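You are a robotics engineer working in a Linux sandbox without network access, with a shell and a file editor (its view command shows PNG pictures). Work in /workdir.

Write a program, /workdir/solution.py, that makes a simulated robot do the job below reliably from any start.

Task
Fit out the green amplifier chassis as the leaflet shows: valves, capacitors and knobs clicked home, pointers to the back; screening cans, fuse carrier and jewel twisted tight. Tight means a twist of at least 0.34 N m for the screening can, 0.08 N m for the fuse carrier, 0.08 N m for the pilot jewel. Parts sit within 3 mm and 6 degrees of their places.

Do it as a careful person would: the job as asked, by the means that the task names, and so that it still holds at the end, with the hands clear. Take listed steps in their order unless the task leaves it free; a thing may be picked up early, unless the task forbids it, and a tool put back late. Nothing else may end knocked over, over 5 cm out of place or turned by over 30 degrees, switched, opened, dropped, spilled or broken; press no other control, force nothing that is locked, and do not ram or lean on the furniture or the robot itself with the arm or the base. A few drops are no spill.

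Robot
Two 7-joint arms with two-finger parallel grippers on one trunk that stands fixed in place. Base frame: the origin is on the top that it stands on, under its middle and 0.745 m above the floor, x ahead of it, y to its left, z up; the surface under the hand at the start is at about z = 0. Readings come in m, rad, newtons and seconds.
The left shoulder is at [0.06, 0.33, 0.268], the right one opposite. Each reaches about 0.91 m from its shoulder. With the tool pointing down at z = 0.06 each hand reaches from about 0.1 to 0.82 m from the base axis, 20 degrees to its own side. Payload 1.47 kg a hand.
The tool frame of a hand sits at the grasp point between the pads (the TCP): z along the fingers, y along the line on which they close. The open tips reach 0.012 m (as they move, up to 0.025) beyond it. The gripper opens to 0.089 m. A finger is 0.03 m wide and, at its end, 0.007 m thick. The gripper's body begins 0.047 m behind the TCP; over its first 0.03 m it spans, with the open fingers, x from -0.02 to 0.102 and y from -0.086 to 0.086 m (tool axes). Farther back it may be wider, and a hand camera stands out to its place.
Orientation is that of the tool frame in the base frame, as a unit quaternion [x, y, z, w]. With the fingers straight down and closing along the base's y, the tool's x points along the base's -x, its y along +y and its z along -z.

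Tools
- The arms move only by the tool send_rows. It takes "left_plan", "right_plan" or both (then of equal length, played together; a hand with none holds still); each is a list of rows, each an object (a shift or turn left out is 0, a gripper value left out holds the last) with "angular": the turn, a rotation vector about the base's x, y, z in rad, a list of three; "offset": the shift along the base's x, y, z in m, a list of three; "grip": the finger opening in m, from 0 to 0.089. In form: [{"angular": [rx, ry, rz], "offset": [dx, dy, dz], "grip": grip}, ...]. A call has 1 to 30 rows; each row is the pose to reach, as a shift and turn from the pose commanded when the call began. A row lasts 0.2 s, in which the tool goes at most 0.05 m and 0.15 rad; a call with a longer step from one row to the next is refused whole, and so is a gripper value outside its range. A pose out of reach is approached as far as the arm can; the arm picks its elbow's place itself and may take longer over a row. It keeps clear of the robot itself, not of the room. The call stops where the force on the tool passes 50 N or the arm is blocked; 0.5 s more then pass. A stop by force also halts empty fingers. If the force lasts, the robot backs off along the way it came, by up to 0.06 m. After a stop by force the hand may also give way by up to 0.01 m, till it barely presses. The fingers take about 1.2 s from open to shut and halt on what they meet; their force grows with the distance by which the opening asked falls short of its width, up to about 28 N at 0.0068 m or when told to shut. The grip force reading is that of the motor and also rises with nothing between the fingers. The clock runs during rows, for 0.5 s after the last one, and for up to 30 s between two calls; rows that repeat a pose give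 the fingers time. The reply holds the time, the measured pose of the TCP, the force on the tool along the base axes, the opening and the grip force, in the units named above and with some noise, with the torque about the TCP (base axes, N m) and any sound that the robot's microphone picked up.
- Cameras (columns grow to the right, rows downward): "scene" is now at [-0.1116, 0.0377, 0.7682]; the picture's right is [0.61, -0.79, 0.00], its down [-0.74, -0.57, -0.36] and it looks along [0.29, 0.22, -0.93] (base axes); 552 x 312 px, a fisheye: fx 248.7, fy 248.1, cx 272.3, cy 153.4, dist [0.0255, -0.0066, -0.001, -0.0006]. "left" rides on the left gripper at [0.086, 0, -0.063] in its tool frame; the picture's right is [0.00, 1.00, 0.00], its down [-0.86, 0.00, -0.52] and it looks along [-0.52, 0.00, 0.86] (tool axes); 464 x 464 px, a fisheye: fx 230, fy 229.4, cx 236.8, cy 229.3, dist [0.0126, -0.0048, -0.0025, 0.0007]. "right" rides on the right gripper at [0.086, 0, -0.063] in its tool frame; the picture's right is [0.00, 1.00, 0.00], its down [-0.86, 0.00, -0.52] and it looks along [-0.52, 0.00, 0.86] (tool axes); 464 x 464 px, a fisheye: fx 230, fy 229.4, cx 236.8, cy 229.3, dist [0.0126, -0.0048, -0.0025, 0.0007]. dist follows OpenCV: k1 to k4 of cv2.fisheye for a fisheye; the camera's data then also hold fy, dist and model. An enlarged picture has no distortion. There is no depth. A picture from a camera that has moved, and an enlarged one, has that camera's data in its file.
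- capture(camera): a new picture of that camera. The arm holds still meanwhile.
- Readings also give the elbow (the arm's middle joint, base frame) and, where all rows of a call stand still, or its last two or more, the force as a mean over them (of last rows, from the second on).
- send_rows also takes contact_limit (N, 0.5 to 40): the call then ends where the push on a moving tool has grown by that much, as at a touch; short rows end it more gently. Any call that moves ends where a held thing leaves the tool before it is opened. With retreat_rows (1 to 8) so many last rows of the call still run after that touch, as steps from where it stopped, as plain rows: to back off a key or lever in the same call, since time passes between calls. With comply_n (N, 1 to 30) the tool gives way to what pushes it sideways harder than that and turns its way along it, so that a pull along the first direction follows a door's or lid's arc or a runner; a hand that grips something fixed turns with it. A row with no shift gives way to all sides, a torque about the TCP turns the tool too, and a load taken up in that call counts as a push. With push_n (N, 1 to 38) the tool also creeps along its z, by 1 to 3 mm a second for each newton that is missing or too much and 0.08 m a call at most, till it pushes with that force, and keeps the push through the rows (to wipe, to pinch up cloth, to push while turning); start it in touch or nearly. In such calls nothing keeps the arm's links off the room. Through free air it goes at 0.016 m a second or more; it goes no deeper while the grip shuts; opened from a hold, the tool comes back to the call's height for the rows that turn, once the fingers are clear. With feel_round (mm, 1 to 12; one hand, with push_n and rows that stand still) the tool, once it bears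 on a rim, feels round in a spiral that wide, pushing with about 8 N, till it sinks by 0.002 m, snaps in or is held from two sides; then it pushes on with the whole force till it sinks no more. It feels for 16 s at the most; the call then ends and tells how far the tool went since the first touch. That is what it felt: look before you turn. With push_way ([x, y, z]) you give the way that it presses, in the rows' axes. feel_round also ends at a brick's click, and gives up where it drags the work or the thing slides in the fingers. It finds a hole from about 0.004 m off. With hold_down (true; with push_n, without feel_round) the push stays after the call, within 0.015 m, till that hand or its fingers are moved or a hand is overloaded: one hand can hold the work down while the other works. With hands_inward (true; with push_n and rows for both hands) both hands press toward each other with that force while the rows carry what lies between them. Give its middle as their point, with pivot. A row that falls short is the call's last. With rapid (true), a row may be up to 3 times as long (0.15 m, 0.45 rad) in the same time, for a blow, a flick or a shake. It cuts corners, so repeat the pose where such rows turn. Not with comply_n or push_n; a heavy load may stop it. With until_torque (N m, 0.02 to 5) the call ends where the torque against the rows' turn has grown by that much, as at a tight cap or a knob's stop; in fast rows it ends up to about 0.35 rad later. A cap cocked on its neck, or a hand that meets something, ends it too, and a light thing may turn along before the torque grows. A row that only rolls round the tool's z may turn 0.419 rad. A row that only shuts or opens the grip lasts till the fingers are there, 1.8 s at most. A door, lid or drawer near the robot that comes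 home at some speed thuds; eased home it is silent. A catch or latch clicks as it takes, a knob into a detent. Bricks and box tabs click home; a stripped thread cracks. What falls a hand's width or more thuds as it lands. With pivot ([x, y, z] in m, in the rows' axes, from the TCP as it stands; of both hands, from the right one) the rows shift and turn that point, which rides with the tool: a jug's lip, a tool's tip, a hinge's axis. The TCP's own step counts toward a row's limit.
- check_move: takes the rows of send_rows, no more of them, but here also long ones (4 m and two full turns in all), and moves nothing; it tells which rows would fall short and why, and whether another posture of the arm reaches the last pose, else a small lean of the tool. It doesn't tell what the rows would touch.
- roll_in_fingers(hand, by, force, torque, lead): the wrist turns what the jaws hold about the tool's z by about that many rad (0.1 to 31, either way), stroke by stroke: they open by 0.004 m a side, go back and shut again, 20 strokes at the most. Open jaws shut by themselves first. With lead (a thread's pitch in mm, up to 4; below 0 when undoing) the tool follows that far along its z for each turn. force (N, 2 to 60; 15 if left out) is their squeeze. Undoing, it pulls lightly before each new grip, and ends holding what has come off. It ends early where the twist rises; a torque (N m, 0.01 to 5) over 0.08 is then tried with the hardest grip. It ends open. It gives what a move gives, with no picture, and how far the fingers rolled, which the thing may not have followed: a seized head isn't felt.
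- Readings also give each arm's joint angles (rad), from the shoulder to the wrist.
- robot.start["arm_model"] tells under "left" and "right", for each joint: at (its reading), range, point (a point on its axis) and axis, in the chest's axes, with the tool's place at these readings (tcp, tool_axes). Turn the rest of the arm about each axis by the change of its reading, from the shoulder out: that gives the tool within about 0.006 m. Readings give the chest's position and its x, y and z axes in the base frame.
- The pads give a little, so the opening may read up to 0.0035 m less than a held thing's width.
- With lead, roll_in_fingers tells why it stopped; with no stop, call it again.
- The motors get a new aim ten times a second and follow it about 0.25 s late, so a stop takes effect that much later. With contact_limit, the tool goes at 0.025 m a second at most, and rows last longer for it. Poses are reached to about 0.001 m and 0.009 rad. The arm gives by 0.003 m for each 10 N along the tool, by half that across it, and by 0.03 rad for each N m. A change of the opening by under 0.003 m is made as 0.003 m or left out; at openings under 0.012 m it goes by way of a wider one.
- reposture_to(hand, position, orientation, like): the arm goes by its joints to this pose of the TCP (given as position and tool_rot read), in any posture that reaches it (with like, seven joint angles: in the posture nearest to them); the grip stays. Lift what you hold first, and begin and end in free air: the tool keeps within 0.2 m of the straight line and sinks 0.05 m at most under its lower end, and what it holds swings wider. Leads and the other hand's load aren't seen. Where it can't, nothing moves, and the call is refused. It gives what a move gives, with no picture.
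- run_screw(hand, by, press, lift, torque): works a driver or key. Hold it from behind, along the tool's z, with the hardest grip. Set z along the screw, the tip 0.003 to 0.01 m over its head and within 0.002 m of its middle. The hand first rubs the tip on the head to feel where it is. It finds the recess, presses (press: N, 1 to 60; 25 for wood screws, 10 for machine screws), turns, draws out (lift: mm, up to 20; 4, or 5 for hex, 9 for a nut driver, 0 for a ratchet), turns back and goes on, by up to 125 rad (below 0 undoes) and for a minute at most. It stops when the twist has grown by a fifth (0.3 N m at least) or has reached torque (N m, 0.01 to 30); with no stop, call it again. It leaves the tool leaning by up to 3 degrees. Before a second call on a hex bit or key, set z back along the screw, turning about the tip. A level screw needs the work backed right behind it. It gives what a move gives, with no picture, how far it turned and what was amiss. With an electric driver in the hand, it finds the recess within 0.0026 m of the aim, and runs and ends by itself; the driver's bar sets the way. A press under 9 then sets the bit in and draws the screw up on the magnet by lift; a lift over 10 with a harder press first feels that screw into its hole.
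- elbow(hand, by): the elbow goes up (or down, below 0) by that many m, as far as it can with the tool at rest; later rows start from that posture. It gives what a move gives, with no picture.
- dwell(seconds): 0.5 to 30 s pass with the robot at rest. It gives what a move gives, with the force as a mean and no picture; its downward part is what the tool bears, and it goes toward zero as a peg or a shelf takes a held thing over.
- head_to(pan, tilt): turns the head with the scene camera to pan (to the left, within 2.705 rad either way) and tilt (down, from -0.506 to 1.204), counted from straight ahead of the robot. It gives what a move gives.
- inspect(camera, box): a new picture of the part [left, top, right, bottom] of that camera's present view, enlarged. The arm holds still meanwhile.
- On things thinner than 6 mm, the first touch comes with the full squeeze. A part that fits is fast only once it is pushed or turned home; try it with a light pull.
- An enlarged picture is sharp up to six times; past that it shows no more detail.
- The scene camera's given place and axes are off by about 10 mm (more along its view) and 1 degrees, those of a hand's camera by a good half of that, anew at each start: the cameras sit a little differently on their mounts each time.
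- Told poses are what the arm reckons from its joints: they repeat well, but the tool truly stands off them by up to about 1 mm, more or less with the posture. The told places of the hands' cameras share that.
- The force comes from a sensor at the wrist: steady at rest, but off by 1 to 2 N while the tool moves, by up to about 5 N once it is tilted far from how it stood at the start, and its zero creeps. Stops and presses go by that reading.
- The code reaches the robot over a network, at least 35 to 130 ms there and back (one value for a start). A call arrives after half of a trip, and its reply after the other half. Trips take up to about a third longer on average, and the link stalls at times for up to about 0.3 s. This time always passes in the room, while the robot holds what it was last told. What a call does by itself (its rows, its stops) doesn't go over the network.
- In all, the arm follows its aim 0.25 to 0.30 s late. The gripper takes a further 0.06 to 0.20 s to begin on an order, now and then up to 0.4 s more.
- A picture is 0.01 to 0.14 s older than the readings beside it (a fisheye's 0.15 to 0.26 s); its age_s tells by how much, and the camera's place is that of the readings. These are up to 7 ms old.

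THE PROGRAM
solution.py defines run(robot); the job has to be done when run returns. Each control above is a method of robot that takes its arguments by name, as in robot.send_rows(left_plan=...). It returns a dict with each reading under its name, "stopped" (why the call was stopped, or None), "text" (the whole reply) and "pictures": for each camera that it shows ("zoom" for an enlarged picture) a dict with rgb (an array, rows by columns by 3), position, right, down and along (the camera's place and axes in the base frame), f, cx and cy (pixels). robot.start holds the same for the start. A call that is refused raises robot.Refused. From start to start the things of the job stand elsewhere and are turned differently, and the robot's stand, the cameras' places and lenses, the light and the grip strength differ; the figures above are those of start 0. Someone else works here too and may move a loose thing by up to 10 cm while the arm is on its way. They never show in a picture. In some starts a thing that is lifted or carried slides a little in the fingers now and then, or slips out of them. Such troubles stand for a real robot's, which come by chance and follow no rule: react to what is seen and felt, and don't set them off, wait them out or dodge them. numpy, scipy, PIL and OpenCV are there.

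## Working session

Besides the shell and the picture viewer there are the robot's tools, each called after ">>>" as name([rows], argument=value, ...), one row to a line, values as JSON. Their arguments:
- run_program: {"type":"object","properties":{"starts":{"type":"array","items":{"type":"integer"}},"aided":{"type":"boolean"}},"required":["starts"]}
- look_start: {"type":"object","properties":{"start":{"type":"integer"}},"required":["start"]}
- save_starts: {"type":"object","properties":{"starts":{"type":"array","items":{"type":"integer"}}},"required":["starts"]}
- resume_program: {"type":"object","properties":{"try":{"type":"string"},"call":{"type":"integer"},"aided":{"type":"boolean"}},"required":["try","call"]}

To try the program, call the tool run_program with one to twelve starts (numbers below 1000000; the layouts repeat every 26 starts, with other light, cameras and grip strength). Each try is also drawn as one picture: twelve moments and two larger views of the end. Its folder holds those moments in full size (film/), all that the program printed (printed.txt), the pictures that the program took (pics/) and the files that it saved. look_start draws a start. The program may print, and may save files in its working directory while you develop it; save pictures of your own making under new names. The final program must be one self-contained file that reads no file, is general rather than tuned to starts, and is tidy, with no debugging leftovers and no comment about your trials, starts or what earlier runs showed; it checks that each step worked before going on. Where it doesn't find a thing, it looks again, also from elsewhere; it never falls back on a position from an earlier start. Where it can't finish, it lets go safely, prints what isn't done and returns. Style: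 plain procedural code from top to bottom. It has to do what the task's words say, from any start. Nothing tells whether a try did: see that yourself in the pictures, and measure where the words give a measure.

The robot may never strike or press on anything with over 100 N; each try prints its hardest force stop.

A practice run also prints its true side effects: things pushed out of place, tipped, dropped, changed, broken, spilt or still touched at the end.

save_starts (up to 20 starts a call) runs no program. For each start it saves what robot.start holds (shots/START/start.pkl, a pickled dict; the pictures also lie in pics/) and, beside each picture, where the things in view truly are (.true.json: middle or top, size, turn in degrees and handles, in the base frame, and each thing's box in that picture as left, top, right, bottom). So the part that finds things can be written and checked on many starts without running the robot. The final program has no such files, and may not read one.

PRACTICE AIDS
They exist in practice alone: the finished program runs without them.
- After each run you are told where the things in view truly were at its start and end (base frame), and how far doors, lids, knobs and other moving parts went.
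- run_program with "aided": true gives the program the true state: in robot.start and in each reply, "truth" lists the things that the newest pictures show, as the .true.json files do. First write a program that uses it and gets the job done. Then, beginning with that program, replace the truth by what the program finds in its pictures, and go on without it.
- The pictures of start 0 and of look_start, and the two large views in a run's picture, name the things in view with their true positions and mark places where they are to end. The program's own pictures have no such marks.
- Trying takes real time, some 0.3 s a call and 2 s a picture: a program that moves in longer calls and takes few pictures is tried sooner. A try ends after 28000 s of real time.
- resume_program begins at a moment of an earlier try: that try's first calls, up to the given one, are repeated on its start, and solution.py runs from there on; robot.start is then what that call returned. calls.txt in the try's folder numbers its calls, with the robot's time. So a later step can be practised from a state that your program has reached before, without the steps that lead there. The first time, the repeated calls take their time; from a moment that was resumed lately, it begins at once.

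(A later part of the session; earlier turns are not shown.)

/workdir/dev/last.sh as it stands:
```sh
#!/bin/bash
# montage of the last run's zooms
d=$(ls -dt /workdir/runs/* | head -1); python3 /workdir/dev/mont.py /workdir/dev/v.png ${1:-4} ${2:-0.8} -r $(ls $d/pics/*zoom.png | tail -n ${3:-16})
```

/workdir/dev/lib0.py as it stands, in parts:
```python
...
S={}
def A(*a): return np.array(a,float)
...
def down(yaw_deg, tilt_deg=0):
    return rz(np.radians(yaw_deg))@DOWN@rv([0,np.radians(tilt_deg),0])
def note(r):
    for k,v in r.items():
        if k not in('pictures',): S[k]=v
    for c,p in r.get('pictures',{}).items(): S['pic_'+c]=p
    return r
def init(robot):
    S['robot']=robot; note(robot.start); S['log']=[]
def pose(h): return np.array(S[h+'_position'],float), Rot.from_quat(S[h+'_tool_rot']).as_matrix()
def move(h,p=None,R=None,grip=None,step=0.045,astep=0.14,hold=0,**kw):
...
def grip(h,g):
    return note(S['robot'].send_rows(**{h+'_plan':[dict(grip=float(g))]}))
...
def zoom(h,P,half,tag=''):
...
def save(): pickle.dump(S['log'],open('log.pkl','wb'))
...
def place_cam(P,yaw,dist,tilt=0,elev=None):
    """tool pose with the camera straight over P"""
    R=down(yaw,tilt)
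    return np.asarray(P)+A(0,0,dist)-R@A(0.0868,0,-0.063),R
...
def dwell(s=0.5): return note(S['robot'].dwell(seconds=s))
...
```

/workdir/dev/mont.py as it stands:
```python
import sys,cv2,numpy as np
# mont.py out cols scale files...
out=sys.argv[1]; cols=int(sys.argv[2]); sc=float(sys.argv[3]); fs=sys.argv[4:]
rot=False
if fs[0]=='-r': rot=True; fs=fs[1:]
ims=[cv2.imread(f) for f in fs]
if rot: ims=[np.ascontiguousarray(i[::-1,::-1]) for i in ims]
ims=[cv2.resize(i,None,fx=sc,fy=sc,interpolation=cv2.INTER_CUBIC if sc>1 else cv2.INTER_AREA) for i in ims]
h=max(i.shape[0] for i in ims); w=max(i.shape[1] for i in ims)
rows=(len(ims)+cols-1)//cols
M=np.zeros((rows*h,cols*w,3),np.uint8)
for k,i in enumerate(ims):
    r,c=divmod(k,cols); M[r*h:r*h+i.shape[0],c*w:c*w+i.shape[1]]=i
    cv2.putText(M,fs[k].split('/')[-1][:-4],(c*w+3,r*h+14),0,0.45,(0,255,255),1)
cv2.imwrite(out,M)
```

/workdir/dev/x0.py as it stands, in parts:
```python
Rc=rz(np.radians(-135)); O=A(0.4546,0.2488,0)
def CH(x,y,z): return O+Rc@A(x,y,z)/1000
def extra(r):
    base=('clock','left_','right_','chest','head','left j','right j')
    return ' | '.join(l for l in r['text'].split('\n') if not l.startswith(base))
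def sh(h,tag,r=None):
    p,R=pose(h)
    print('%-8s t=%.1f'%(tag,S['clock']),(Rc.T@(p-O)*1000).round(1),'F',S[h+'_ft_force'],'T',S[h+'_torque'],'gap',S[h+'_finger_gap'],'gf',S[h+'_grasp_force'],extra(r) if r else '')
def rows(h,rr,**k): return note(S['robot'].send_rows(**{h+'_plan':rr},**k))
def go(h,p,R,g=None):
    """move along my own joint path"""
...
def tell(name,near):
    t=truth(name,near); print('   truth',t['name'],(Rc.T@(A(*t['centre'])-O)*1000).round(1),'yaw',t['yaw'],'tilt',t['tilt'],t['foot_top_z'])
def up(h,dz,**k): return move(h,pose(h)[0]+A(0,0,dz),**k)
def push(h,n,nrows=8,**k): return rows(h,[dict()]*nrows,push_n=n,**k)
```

View /workdir/dev/v.png

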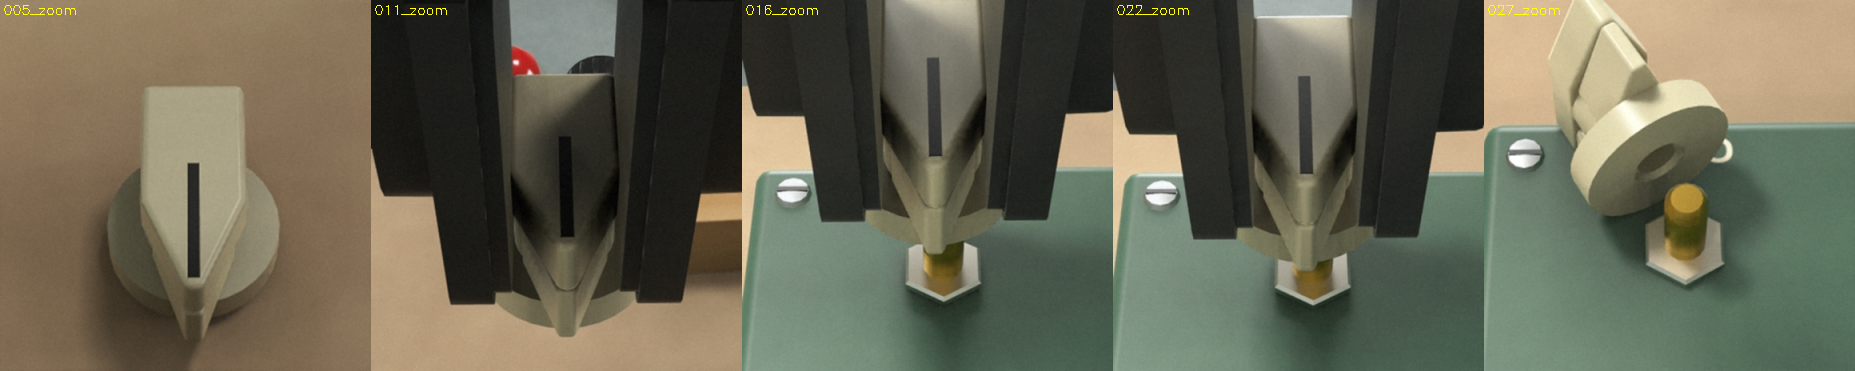

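```bash
cd /workdir; cat >> dev/x0.py <<'E'
O=O+Rc@A(-0.0011,0.0002,0)
def rayp(pic,u,v):
    return np.c_[pic['right'],pic['down'],pic['along']]@A((u-pic['cx'])/pic['f'],(v-pic['cy'])/pic['f'],1)
def redpos(pic,z):
    a=pic['rgb'].astype(float); m=(a[:,:,0]>2.2*a[:,:,1])&(a[:,:,0]>60); v,u=np.nonzero(m); d=rayp(pic,u.mean(),v.mean())
    return pic['position']+d*(z-pic['position'][2])/d[2]
def centre_pick(h,P,ztcp,yaws,g):
    for k,y in enumerate(yaws):
        R=down(y)
        if k==0: go(h,A(P[0],P[1],0.2),R,g); move(h,A(P[0],P[1],ztcp),R)
        else: grip(h,g); move(h,A(P[0],P[1],ztcp),R)
        r=grip(h,0); sh(h,'grip',r)
    up(h,0.2-ztcp)
def roll(h,**k):
    r=note(S['robot'].roll_in_fingers(hand=h,**k)); sh(h,'roll',r); return r
E
cat > dev/e7.py <<'E'
def run(robot):
    init(robot); h='left'
    move('right',A(0.22,-0.3,0.3))
    a=np.radians(-134+90); K=A(0.316,0.088,0)-0.0028*A(np.cos(a),np.sin(a),0); R=down(-44)
    go(h,K+A(0,0,0.12),R,0.04); dwell(); zoom(h,K+A(0,0,0.03),0.022,'knob')
    move(h,K+A(0,0,0.012+0.011+0.025),R); r=grip(h,0); sh(h,'grip',r); up(h,0.1); dwell(); zoom(h,pose(h)[0]-A(0,0,0.022),0.022,'held')
    T=CH(128,-62,0); R=down(-45)
    go(h,T+A(0,0,0.15),R)
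    for o in [(-2,0),(-1,0),(1,0),(2,0),(0,-2),(0,-1),(0,1),(0,2),(0,0)]:
        move(h,T+A(0,0,0.077+0.036+0.002)+Rc@A(*o,0)/1000,R); sh(h,str(o))
        r=push(h,4,comply_n=1); sh(h,'push',r); 
        if o!=(0,0): up(h,0.115-pose(h)[0][2])
    for n in (8,12,16,22):
        r=push(h,n,comply_n=1); sh(h,'push%d'%n,r)
    zoom(h,T+A(0,0,0.08),0.025,'in'); tell('knob',T)
    grip(h,0.035); up(h,0.06); dwell(); zoom(h,T+A(0,0,0.08),0.025,'done'); tell('knob',T)
    # cap
    centre_pick(h,A(0.683,0.540),0.082,(-20,-110),0.06); tell('tall',(0.683,0.54))
    T=CH(-35,52,0); R=down(-45)
    go(h,T+A(0,0,0.2),R); move(h,T+A(0,0,0.08+0.07+0.003),R); dwell(); sh(h,'over'); zoom(h,T+A(0,0,0.09),0.04,'over')
    for n in (4,8,12,16,22,28):
        r=push(h,n,comply_n=1); sh(h,'push%d'%n,r)
    tell('tall',T); grip(h,0.05); up(h,0.06); dwell(); zoom(h,T+A(0,0,0.11),0.045,'done'); tell('tall',T)
    # valve
    V=A(0.658,0.459,0); R=down(-45)
    go(h,V+A(0,0,0.2),R,0.055); dwell(); zoom(h,V+A(0,0,0.06),0.05,'rack'); move(h,V+A(0,0,0.1),R); r=grip(h,0); sh(h,'grip',r); up(h,0.11); dwell(); zoom(h,pose(h)[0]-A(0,0,0.05),0.04,'held')
    T=CH(-71,-8,0); R=down(-45-22)
    go(h,T+A(0,0,0.21),R); move(h,T+A(0,0,0.076+0.085+0.003),R); dwell(); sh(h,'over'); zoom(h,T+A(0,0,0.085),0.03,'over'); tell('black',T)
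    for n in (4,8,12,16,22,28):
        r=push(h,n,comply_n=1); sh(h,'push%d'%n,r)
    zoom(h,T+A(0,0,0.085),0.03,'in'); tell('black',T); grip(h,0.05); up(h,0.05); dwell(); zoom(h,T+A(0,0,0.12),0.05,'done'); tell('black',T)
    # jewel
    J=A(0.235,-0.06,0.03); p,R=place_cam(J,-135,0.2); go(h,p,R,0.05); dwell(); J=redpos(zoom(h,J,0.06),0.033); print(J); zoom(h,J,0.02); print([t for t in S['truth'] if 'jewel' in t['name']])
    save()
    centre_pick(h,J,0.012+0.003+0.025,(-135,-225),0.04); dwell(); zoom(h,pose(h)[0]-A(0,0,0.022),0.022,'held')
    T=CH(-73,-62,0); R=down(-45)
    go(h,T+A(0,0,0.2),R); move(h,T+A(0,0,0.084+0.028),R); dwell(); sh(h,'over'); zoom(h,T+A(0,0,0.08),0.025,'over')
    for n in (3,3,6):
        r=push(h,n,comply_n=1); sh(h,'push%d'%n,r)
    zoom(h,T+A(0,0,0.08),0.025,'in')
    save()
E
cat dev/lib0.py dev/x0.py dev/e7.py > solution.py
```

```text
(no output)
```

>>> run_program(starts=[10], aided=true)

```text
start 10: the program ran to its end; ended at 153 s after 111 calls; force stops 0; side effects: lv jewel is still touched; picture: runs/012_start10/film.png
truly, at the start (base frame, m): brown-footed valve middle [0.844, 0.254, 0.016], turned -43.0 degrees; black-footed valve middle [0.658, 0.459, 0.06], turned -135.0 degrees; black-footed valve middle [0.504, 0.644, 0.016], turned -101.0 degrees; small glass valve middle [0.66, 0.361, 0.049], turned -135.0 degrees; screening can middle [0.563, 0.152, 0.021], turned -85.0 degrees; small glass valve middle [0.61, 0.411, 0.049], turned -135.0 degrees; screening can middle [0.423, -0.023, 0.015], turned -8.0 degrees; small glass valve middle [0.561, 0.46, 0.049], turned -135.0 degrees; screening can middle [0.106, 0.182, 0.015], turned 6.0 degrees; tall can capacitor middle [0.766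, 0.454, 0.03], turned -176.0 degrees; tall can capacitor middle [0.683, 0.54, 0.047], turned -135.0 degrees; pointer knob middle [0.316, 0.088, 0.023], turned -134.0 degrees; pointer knob middle [0.224, -0.04, 0.023], turned 53.0 degrees; pointer knob middle [0.165, -0.049, 0.009], turned 165.0 degrees; pointer knob middle [0.327, 0.32, 0.023], turned 88.0 degrees; fuse carrier middle [0.126, 0.059, 0.024], turned -32.0 degrees
truly, at the end (base frame, m): brown-footed valve middle [0.844, 0.254, 0.016], turned -43.0 degrees; black-footed valve middle [0.501, 0.305, 0.109], turned -157.0 degrees; black-footed valve middle [0.504, 0.644, 0.016], turned -101.0 degrees; small glass valve middle [0.66, 0.361, 0.049], turned -135.0 degrees; screening can middle [0.563, 0.152, 0.021], turned -85.0 degrees; small glass valve middle [0.61, 0.411, 0.049], turned -135.0 degrees; screening can middle [0.423, -0.023, 0.015], turned -8.0 degrees; small glass valve middle [0.561, 0.46, 0.049], turned -135.0 degrees; screening can middle [0.106, 0.182, 0.015], turned 6.0 degrees; tall can capacitor middle [0.766, 0.454, 0.03], turned -176.0 degrees; tall can capacitor middle [0.518, 0.238, 0.098], turned -70.0 degrees; pointer knob middle [0.324, 0.201, 0.076], turned -135.0 degrees; pointer knob middle [0.224, -0.04, 0.023], turned 53.0 degrees; pointer knob middle [0.165, -0.049, 0.009], turned 165.0 degrees; pointer knob middle [0.327, 0.32, 0.023], turned 88.0 degrees; fuse carrier middle [0.126, 0.059, 0.024], turned -32.0 degrees
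     t=75.6 [-34.   52.6 153. ] F [0.6, 0.2, -0.8] T [-0.05, 0.1, -0.01] gap 0.0348 gf 28.1 
push4    t=77.9 [-35.5  52.2 146.8] F [1.4, 1.9, 3.4] T [0.08, 0.01, 0.0] gap 0.0348 gf 27.5 
push8    t=80.0 [-36.7  52.3 134.7] F [-0.2, 0.6, 5.3] T [0.03, 0.09, 0.0] gap 0.0348 gf 27.4 
push12   t=82.2 [-36.8  52.3 134.6] F [0.4, -0.4, 9.5] T [-0.05, -0.02, 0.0] gap 0.0348 gf 28.6 
push16   t=84.3 [-37.   52.6 134.5] F [-1.0, 1.1, 16.5] T [-0.01, 0.12, 0.0] gap 0.0348 gf 28.0 
push22   t=86.5 [-36.4  52.5 133.5] F [-1.2, -0.2, 21.0] T [-0.13, 0.05, 0.03] gap 0.0348 gf 27.4 heard: snap
push28   t=88.7 [-36.4  52.4 133.4] F [-0.5, -0.3, 26.6] T [-0.14, 0.15, 0.03] gap 0.0348 gf 27.9 
   truth tall can capacitor [-36.1  52.3  98. ] yaw -70.0 tilt 0 [0.063, 0.133]
   truth tall can capacitor [-36.1  52.3  98. ] yaw -70.0 tilt 0 [0.063, 0.133]
grip     t=98.5 [-291.4   -4.1  100. ] F [0.1, 0.4, 0.2] T [-0.06, 0.0, 0.0] gap 0.0308 gf 27.6 
over     t=104.9 [-70.5  -7.4 164.5] F [0.3, 0.0, -0.5] T [-0.01, 0.03, 0.0] gap 0.0308 gf 27.2 
   truth black-footed valve [-70.7  -7.8 124. ] yaw -157.0 tilt 0 [0.079, 0.169]
push4    t=107.2 [-70.9  -7.  158.6] F [-0.9, 0.1, 4.2] T [-0.05, 0.1, 0.0] gap 0.0308 gf 28.0 
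push8    t=109.4 [-70.7  -7.3 157.6] F [-1.0, 0.0, 7.2] T [0.01, 0.13, 0.02] gap 0.0308 gf 27.8 
push12   t=111.5 [-70.4  -7.5 154.6] F [-0.2, 0.6, 9.6] T [-0.01, 0.04, 0.01] gap 0.0308 gf 28.0 
push16   t=113.7 [-70.5  -7.2 153.9] F [-1.5, -0.3, 16.6] T [-0.02, 0.15, 0.01] gap 0.0308 gf 27.7 
push22   t=115.9 [-70.9  -7.3 149. ] F [-1.2, 0.7, 21.6] T [-0.09, 0.3, 0.02] gap 0.0308 gf 27.8 heard: snap
push28   t=118.0 [-70.9  -7.4 148.8] F [-0.7, -0.1, 27.7] T [-0.13, 0.27, 0.01] gap 0.0308 gf 27.8 
   truth black-footed valve [-71.4  -7.1 109. ] yaw -157.0 tilt 0 [0.064, 0.154]
   truth black-footed valve [-71.4  -7.1 109. ] yaw -157.0 tilt 0 [0.064, 0.154]
[ 0.2826 -0.0454  0.033 ]
[]
grip     t=130.4 [332.   86.4  40.4] F [0.4, -0.4, 0.5] T [-0.02, 0.02, 0.0] gap 0.0224 gf 27.9 
grip     t=135.9 [329.7  86.4  40.1] F [0.4, 0.5, -0.3] T [-0.07, 0.05, -0.01] gap 0.0224 gf 27.5 
over     t=146.7 [-73.4 -62.1 112.1] F [0.5, 0.2, -0.5] T [-0.02, 0.08, -0.01] gap 0.0224 gf 27.7 
push3    t=148.9 [-73.4 -61.8 101.3] F [0.3, 0.8, -0.4] T [-0.11, 0.07, 0.0] gap 0.0224 gf 28.1 
push3    t=151.1 [-73.4 -62.4  97.5] F [3.4, 0.5, 0.2] T [-0.13, 0.03, -0.02] gap 0.0224 gf 28.2 
push6    t=153.3 [-73.5 -62.5  97.4] F [1.3, -0.4, 4.5] T [-0.06, -0.07, -0.02] gap 0.022 gf 27.9
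```

```bash
cd /workdir; head -42 $(ls -dt runs/* | head -1)/printed.txt | cut -c1-300 | sed 's/ gf.*[0-9] $//'; dev/last.sh 5 0.8
```

```text
grip     t=8.9 [213.1  12.7  47.9] F [0.8, -0.1, -0.2] T [0.0, 0.12, -0.01] gap 0.0132
(-2, 0)  t=13.2 [126.2 -61.5 115.1] F [0.0, 0.0, 0.0] T [-0.01, 0.02, 0.0] gap 0.0128
push     t=15.4 [127.2 -62.8 110.7] F [0.4, -0.4, 0.6] T [-0.03, 0.01, 0.01] gap 0.0128
(-1, 0)  t=16.9 [127.2 -61.5 115.7] F [0.0, 0.1, -0.1] T [-0.02, 0.0, -0.01] gap 0.0128
push     t=19.1 [127.  -62.1 103.2] F [0.3, 0.0, 0.3] T [0.01, 0.04, 0.0] gap 0.0128
(1, 0)   t=20.6 [128.4 -61.8 114.9] F [0.1, 0.5, -0.2] T [-0.07, 0.01, -0.01] gap 0.0128
push     t=22.8 [127.9 -62.6 109.8] F [0.6, 0.4, -0.1] T [0.01, -0.02, -0.01] gap 0.0128
(2, 0)   t=24.3 [129.9 -62.6 114.8] F [0.1, 0.2, -0.1] T [-0.05, 0.01, -0.01] gap 0.0128
push     t=26.5 [129.9 -62.6 113.5] F [0.3, -0.6, 4.5] T [-0.02, -0.01, 0.0] gap 0.0128
(0, -2)  t=28.1 [128.  -64.1 114.5] F [0.4, 0.1, 0.0] T [-0.02, 0.07, -0.01] gap 0.0128
push     t=30.2 [127.5 -62.8 107.6] F [1.4, 0.6, 0.1] T [-0.04, -0.04, 0.0] gap 0.0128
(0, -1)  t=31.7 [128.6 -62.6 115.2] F [0.4, 0.0, -0.4] T [0.0, 0.06, 0.0] gap 0.0128
push     t=33.9 [127.6 -62.8 105.2] F [0.6, 0.1, 0.4] T [0.05, -0.05, 0.0] gap 0.0128
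(0, 1)   t=35.4 [128.2 -60.9 114.8] F [0.1, 0.2, 0.0] T [-0.04, 0.01, 0.0] gap 0.0128
push     t=37.6 [127.7 -62.  110. ] F [0.4, 1.7, 0.4] T [0.03, 0.0, 0.0] gap 0.0128
(0, 2)   t=39.1 [127.6 -60.2 115.5] F [0.0, 0.5, -0.3] T [-0.08, 0.0, 0.0] gap 0.0128
push     t=41.3 [127.4 -59.7 113.6] F [-0.6, 0.8, 4.5] T [0.04, 0.04, -0.01] gap 0.0128
(0, 0)   t=42.8 [127.7 -62.1 114.8] F [0.1, -0.1, 0.0] T [0.01, 0.01, -0.01] gap 0.0128
push     t=45.0 [127.6 -62.5 105. ] F [0.5, 0.5, 0.0] T [-0.06, 0.0, 0.01] gap 0.0128
push8    t=47.1 [127.3 -62.4 101.8] F [-0.7, -0.2, 8.5] T [-0.05, 0.07, 0.0] gap 0.0128
push12   t=49.3 [127.4 -62.3 101.7] F [0.0, 1.4, 12.4] T [-0.01, 0.04, 0.01] gap 0.0128
push16   t=51.5 [127.5 -62.6 100.7] F [-0.3, 1.2, 16.6] T [-0.02, 0.09, -0.02] gap 0.0128 gf 27.8 heard: snap
push22   t=53.7 [127.5 -62.8 100.7] F [-0.6, 0.0, 22.4] T [-0.02, 0.1, 0.0] gap 0.0128
   truth pointer knob [128.  -59.5  76. ] yaw -135.0 tilt 0 [0.065, 0.086]
   truth pointer knob [127.2 -58.7  76. ] yaw -135.0 tilt 0 [0.065, 0.086]
grip     t=63.6 [-366.3  -45.    81.7] F [0.3, 0.2, 0.1] T [-0.02, 0.04, 0.0] gap 0.0348
grip     t=69.5 [-366.2  -44.7   82.4] F [-0.5, 0.4, 0.2] T [-0.03, -0.01, 0.01] gap 0.0348
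   truth tall can capacitor [-367.   -43.9  165. ] yaw -135.0 tilt 0 [0.13, 0.2]
over     t=75.6 [-34.   52.6 153. ] F [0.6, 0.2, -0.8] T [-0.05, 0.1, -0.01] gap 0.0348
push4    t=77.9 [-35.5  52.2 146.8] F [1.4, 1.9, 3.4] T [0.08, 0.01, 0.0] gap 0.0348
push8    t=80.0 [-36.7  52.3 134.7] F [-0.2, 0.6, 5.3] T [0.03, 0.09, 0.0] gap 0.0348
push12   t=82.2 [-36.8  52.3 134.6] F [0.4, -0.4, 9.5] T [-0.05, -0.02, 0.0] gap 0.0348
push16   t=84.3 [-37.   52.6 134.5] F [-1.0, 1.1, 16.5] T [-0.01, 0.12, 0.0] gap 0.0348
push22   t=86.5 [-36.4  52.5 133.5] F [-1.2, -0.2, 21.0] T [-0.13, 0.05, 0.03] gap 0.0348 gf 27.4 heard: snap
push28   t=88.7 [-36.4  52.4 133.4] F [-0.5, -0.3, 26.6] T [-0.14, 0.15, 0.03] gap 0.0348
   truth tall can capacitor [-36.1  52.3  98. ] yaw -70.0 tilt 0 [0.063, 0.133]
   truth tall can capacitor [-36.1  52.3  98. ] yaw -70.0 tilt 0 [0.063, 0.133]
grip     t=98.5 [-291.4   -4.1  100. ] F [0.1, 0.4, 0.2] T [-0.06, 0.0, 0.0] gap 0.0308
over     t=104.9 [-70.5  -7.4 164.5] F [0.3, 0.0, -0.5] T [-0.01, 0.03, 0.0] gap 0.0308
   truth black-footed valve [-70.7  -7.8 124. ] yaw -157.0 tilt 0 [0.079, 0.169]
push4    t=107.2 [-70.9  -7.  158.6] F [-0.9, 0.1, 4.2] T [-0.05, 0.1, 0.0] gap 0.0308
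push8    t=109.4 [-70.7  -7.3 157.6] F [-1.0, 0.0, 7.2] T [0.01, 0.13, 0.02] gap 0.0308
```

View /workdir/dev/v.png

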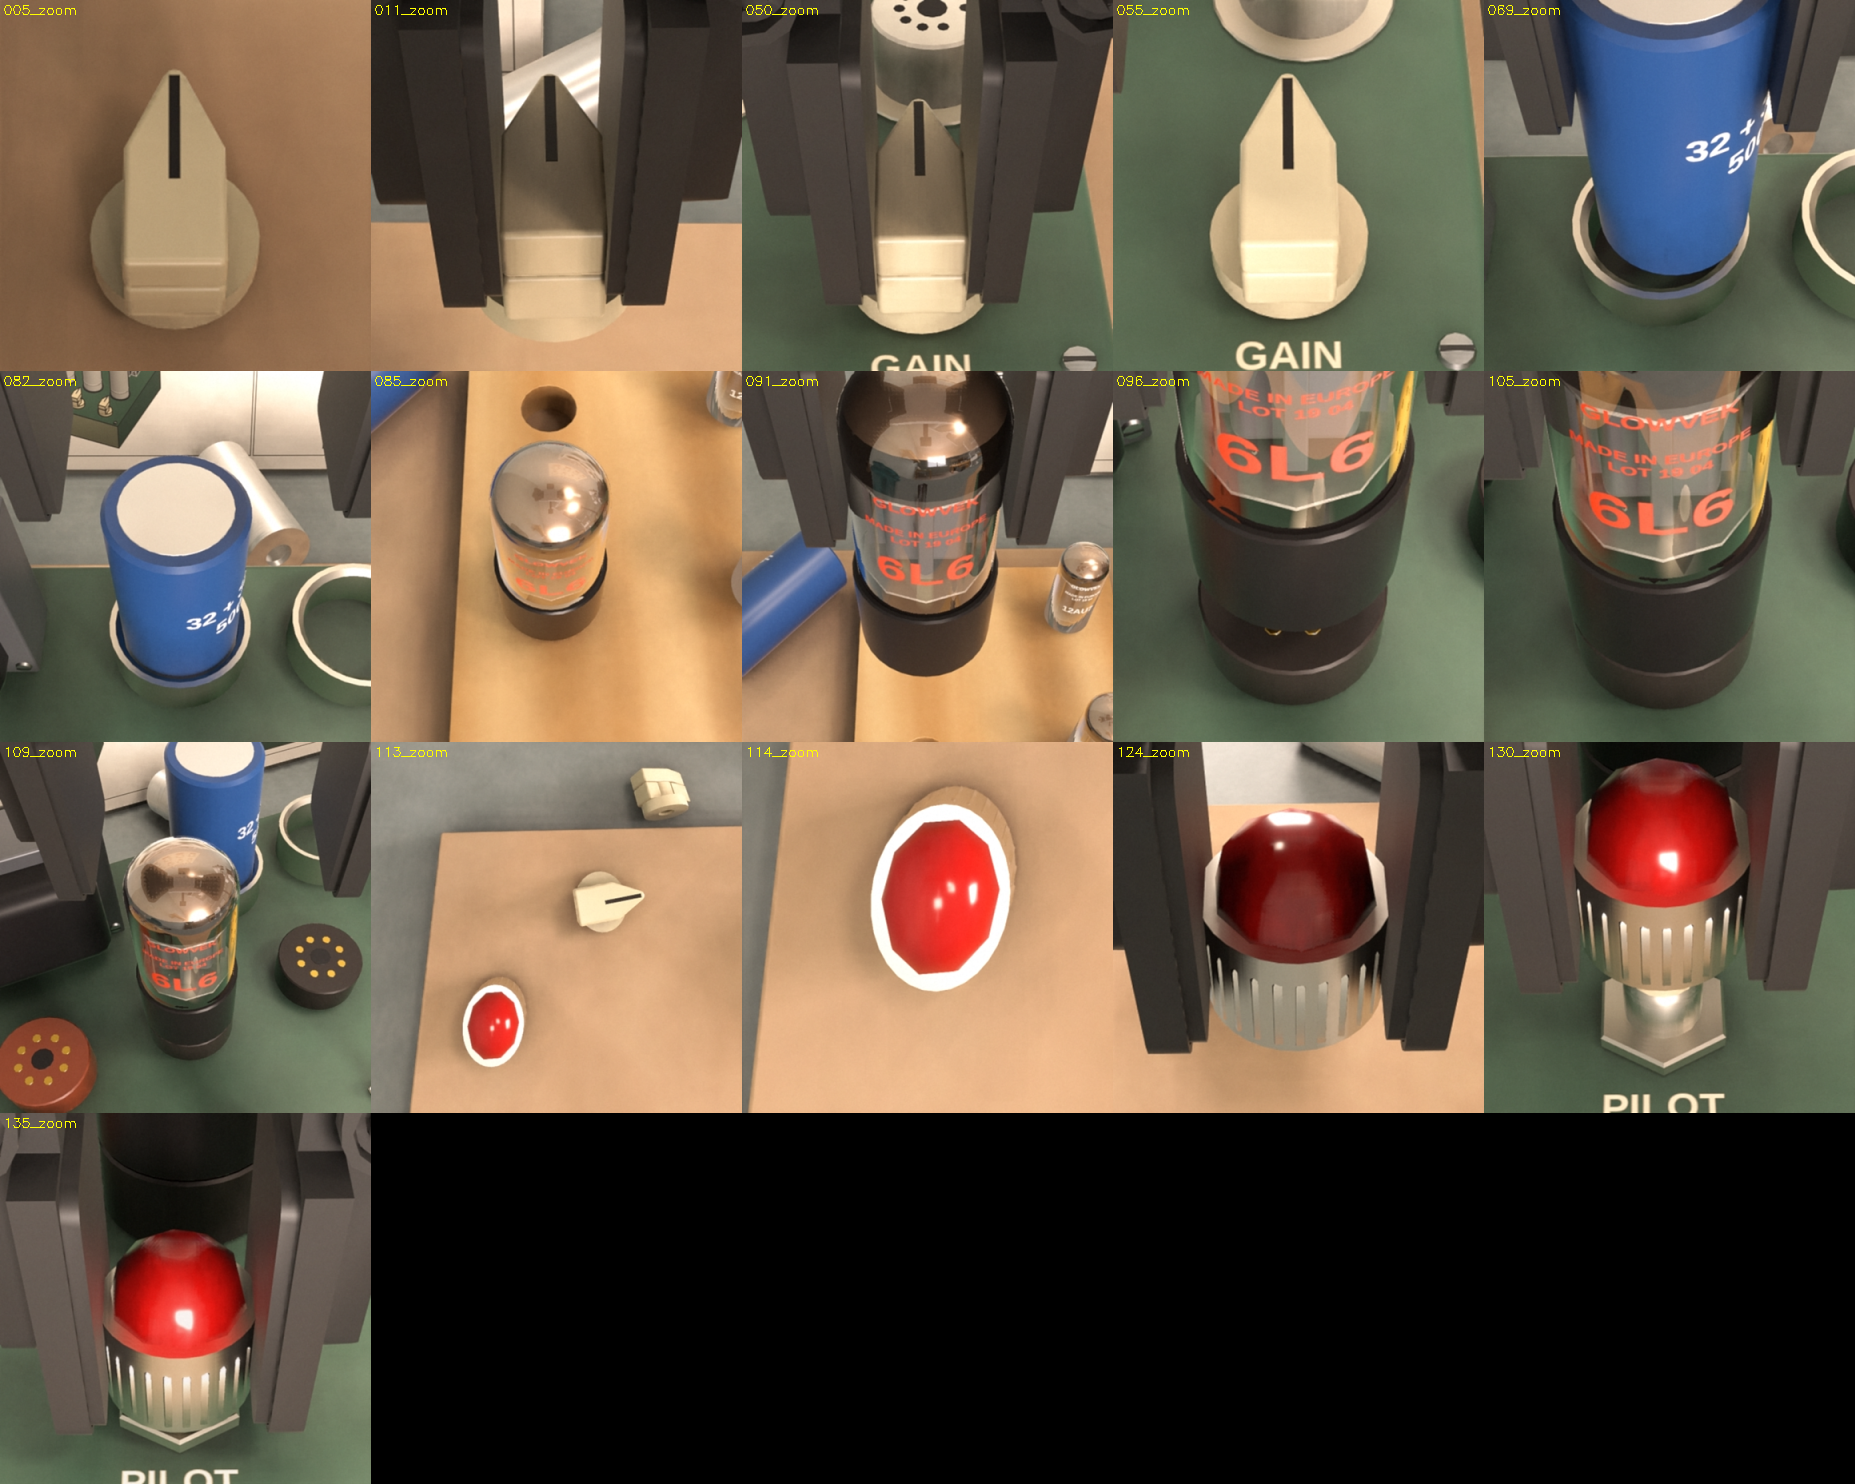

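```bash
cd /workdir; tail -3 runs/012_start10/calls.txt; cat >> dev/x0.py <<'E'
def yawof(h):
    R=pose(h)[1]; return np.degrees(np.arctan2(-R[1,0],-R[0,0]))
def twist_test(h,total,step,n=4,tmax=1.0):
    done=0
    while done<total:
        k=max(1,int(np.ceil(step/0.14)))
        rr=[dict(angular=[0,0,-step*(i+1)/k]) for i in range(k)]
        r=rows(h,rr+[rr[-1]]*2,push_n=n); done+=step
        print('%.2f yaw %.1f z %.1f'%(done,yawof(h),pose(h)[0][2]*1000),S[h+'_ft_force'],S[h+'_torque'],S[h+'_finger_gap'],extra(r))
        if abs(S[h+'_torque'][2])>0.04: step=0.05
        if abs(S[h+'_torque'][2])>tmax or 'crack' in r['text']: break
E
cat > dev/e8.py <<'E'
def run(robot):
    init(robot); h='left'
    print(S['left_joint angles'])
    twist_test(h,5.0,0.25)
    zoom(h,CH(-73,-62,80),0.025,'in')
E
cat dev/lib0.py dev/x0.py dev/e8.py > solution.py
```

```text
109 151.1 s send_rows
110 153.3 s send_rows
111 153.3 s inspect
```

>>> resume_program(try="012_start10", call=110, aided=true)

```text
start 10: the program ran to its end; ended at 253 s after 86 calls; force stops 0; side effects: lv jewel is still touched; picture: runs/013_start10/film.png
truly, at the start (base frame, m): brown-footed valve middle [0.844, 0.254, 0.016], turned -43.0 degrees; black-footed valve middle [0.658, 0.459, 0.06], turned -135.0 degrees; black-footed valve middle [0.504, 0.644, 0.016], turned -101.0 degrees; small glass valve middle [0.66, 0.361, 0.049], turned -135.0 degrees; screening can middle [0.563, 0.152, 0.021], turned -85.0 degrees; small glass valve middle [0.61, 0.411, 0.049], turned -135.0 degrees; screening can middle [0.423, -0.023, 0.015], turned -8.0 degrees; small glass valve middle [0.561, 0.46, 0.049], turned -135.0 degrees; screening can middle [0.106, 0.182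, 0.015], turned 6.0 degrees; tall can capacitor middle [0.766, 0.454, 0.03], turned -176.0 degrees; tall can capacitor middle [0.683, 0.54, 0.047], turned -135.0 degrees; pointer knob middle [0.316, 0.088, 0.023], turned -134.0 degrees; pointer knob middle [0.224, -0.04, 0.023], turned 53.0 degrees; pointer knob middle [0.165, -0.049, 0.009], turned 165.0 degrees; pointer knob middle [0.327, 0.32, 0.023], turned 88.0 degrees; fuse carrier middle [0.126, 0.059, 0.024], turned -32.0 degrees
truly, at the end (base frame, m): brown-footed valve middle [0.844, 0.254, 0.016], turned -43.0 degrees; black-footed valve middle [0.44, 0.24, 0.092], turned 133.0 degrees; black-footed valve middle [0.504, 0.644, 0.016], turned -101.0 degrees; small glass valve middle [0.659, 0.362, 0.049], turned -135.0 degrees; screening can middle [0.563, 0.152, 0.021], turned -85.0 degrees; small glass valve middle [0.61, 0.411, 0.049], turned -135.0 degrees; screening can middle [0.423, -0.023, 0.015], turned -8.0 degrees; small glass valve middle [0.56, 0.46, 0.049], turned -135.0 degrees; screening can middle [0.106, 0.182, 0.015], turned 6.0 degrees; tall can capacitor middle [0.766, 0.455, 0.03], turned -176.0 degrees; tall can capacitor middle [0.518, 0.239, 0.098], turned -70.0 degrees; pointer knob middle [0.323, 0.201, 0.076], turned -135.0 degrees; pointer knob middle [0.223, -0.04, 0.023], turned 53.0 degrees; pointer knob middle [0.165, -0.049, 0.009], turned 165.0 degrees; pointer knob middle [0.327, 0.32, 0.023], turned 88.0 degrees; fuse carrier middle [0.126, 0.059, 0.024], turned -32.0 degrees
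0 yaw 131.9 z 96.5 [5.5, -1.5, 4.1] [-0.16, 0.08, 0.01] 0.0212 
3.25 yaw 129.3 z 96.5 [5.4, -1.6, 4.2] [-0.16, 0.06, 0.01] 0.0212 
3.30 yaw 126.5 z 96.5 [5.8, -1.4, 3.8] [-0.19, 0.06, 0.01] 0.0212 
3.35 yaw 123.5 z 96.4 [5.8, -1.4, 4.2] [-0.15, 0.03, 0.0] 0.0212 
3.40 yaw 120.7 z 96.4 [7.2, -1.6, 1.8] [-0.17, 0.06, 0.0] 0.0212 
3.45 yaw 117.7 z 96.4 [5.6, -1.0, 4.4] [-0.15, 0.03, 0.0] 0.0212 
3.50 yaw 114.7 z 96.4 [6.9, -1.6, 1.6] [-0.19, 0.04, 0.01] 0.0212 
3.55 yaw 112.0 z 96.4 [6.5, -1.6, 4.1] [-0.14, 0.1, 0.01] 0.0212 
3.60 yaw 109.4 z 96.4 [5.9, -1.2, 3.9] [-0.16, 0.03, 0.02] 0.0212 
3.65 yaw 106.5 z 96.4 [6.4, -1.0, 3.7] [-0.13, 0.12, 0.02] 0.0212 
3.70 yaw 103.4 z 96.6 [5.5, -0.8, 4.1] [-0.14, 0.02, 0.02] 0.0212 
3.75 yaw 100.9 z 96.6 [5.8, -1.2, 4.2] [-0.11, 0.03, 0.01] 0.0212 
3.80 yaw 97.8 z 96.5 [6.4, -1.6, 4.0] [-0.12, 0.06, 0.01] 0.0212 
3.85 yaw 94.9 z 96.5 [6.5, -1.1, 3.9] [-0.15, 0.18, 0.01] 0.0212 
3.90 yaw 92.3 z 96.5 [6.4, -0.8, 4.1] [-0.15, 0.17, 0.02] 0.0212 
3.95 yaw 89.2 z 96.5 [5.9, -2.2, 2.1] [-0.12, 0.07, -0.02] 0.0212 
4.00 yaw 86.2 z 96.5 [6.3, -2.5, 1.9] [-0.13, 0.06, 0.0] 0.0212 
4.05 yaw 83.7 z 96.4 [4.9, -2.3, 4.4] [-0.13, 0.03, 0.0] 0.0212 
4.10 yaw 80.6 z 96.4 [5.3, -2.3, 4.4] [-0.11, 0.11, 0.0] 0.0212 
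4.15 yaw 77.7 z 96.4 [5.0, -2.3, 2.2] [-0.11, 0.01, 0.01] 0.0212 
4.20 yaw 74.9 z 96.4 [3.4, -0.8, 3.0] [-0.15, 0.09, -0.01] 0.0212 
4.25 yaw 72.1 z 96.4 [3.3, -1.6, 3.1] [-0.07, 0.11, 0.01] 0.0212 
4.30 yaw 69.0 z 96.4 [3.3, -1.1, 3.3] [-0.12, 0.02, 0.0] 0.0212 
4.35 yaw 66.3 z 96.4 [3.2, -1.0, 5.1] [-0.09, 0.14, 0.02] 0.0212 
4.40 yaw 63.5 z 96.4 [2.4, -0.6, 5.2] [-0.1, 0.06, -0.01] 0.0212 
4.45 yaw 60.5 z 96.4 [3.2, -1.5, 3.2] [-0.07, 0.02, 0.0] 0.0212 
4.50 yaw 58.0 z 96.2 [3.6, -1.5, 3.2] [-0.07, 0.15, 0.01] 0.0212 
4.55 yaw 54.7 z 96.2 [3.7, -1.6, 3.5] [-0.09, 0.17, 0.03] 0.0212 
4.60 yaw 52.2 z 96.2 [3.2, -1.3, 3.6] [-0.15, 0.02, 0.01] 0.0212 
4.65 yaw 49.0 z 96.2 [3.8, -1.4, 3.3] [-0.07, 0.14, -0.01] 0.0212 
4.70 yaw 46.2 z 96.1 [3.6, -1.3, 3.2] [-0.11, 0.07, 0.01] 0.0212 
4.75 yaw 43.6 z 96.1 [3.7, -1.4, 2.8] [-0.04, 0.14, 0.0] 0.0212 
4.80 yaw 40.7 z 96.1 [4.4, -1.5, 3.1] [0.0, 0.25, 0.01] 0.0212 
4.85 yaw 37.7 z 96.1 [3.4, -1.6, 5.3] [0.03, 0.2, 0.0] 0.0212 
4.90 yaw 35.2 z 96.0 [3.4, -1.5, 5.3] [-0.02, 0.23, 0.01] 0.0212 
4.95 yaw 31.9 z 96.0 [2.9, -1.4, 5.5] [-0.02, 0.21, 0.0] 0.0212 
5.00 yaw 29.2 z 96.0 [3.7, -1.9, 2.9] [0.02, 0.19, 0.0] 0.0212 
5.05 yaw 26.3 z 96.0 [2.5, -1.7, 5.0] [0.05, 0.18, 0.0] 0.0212
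```

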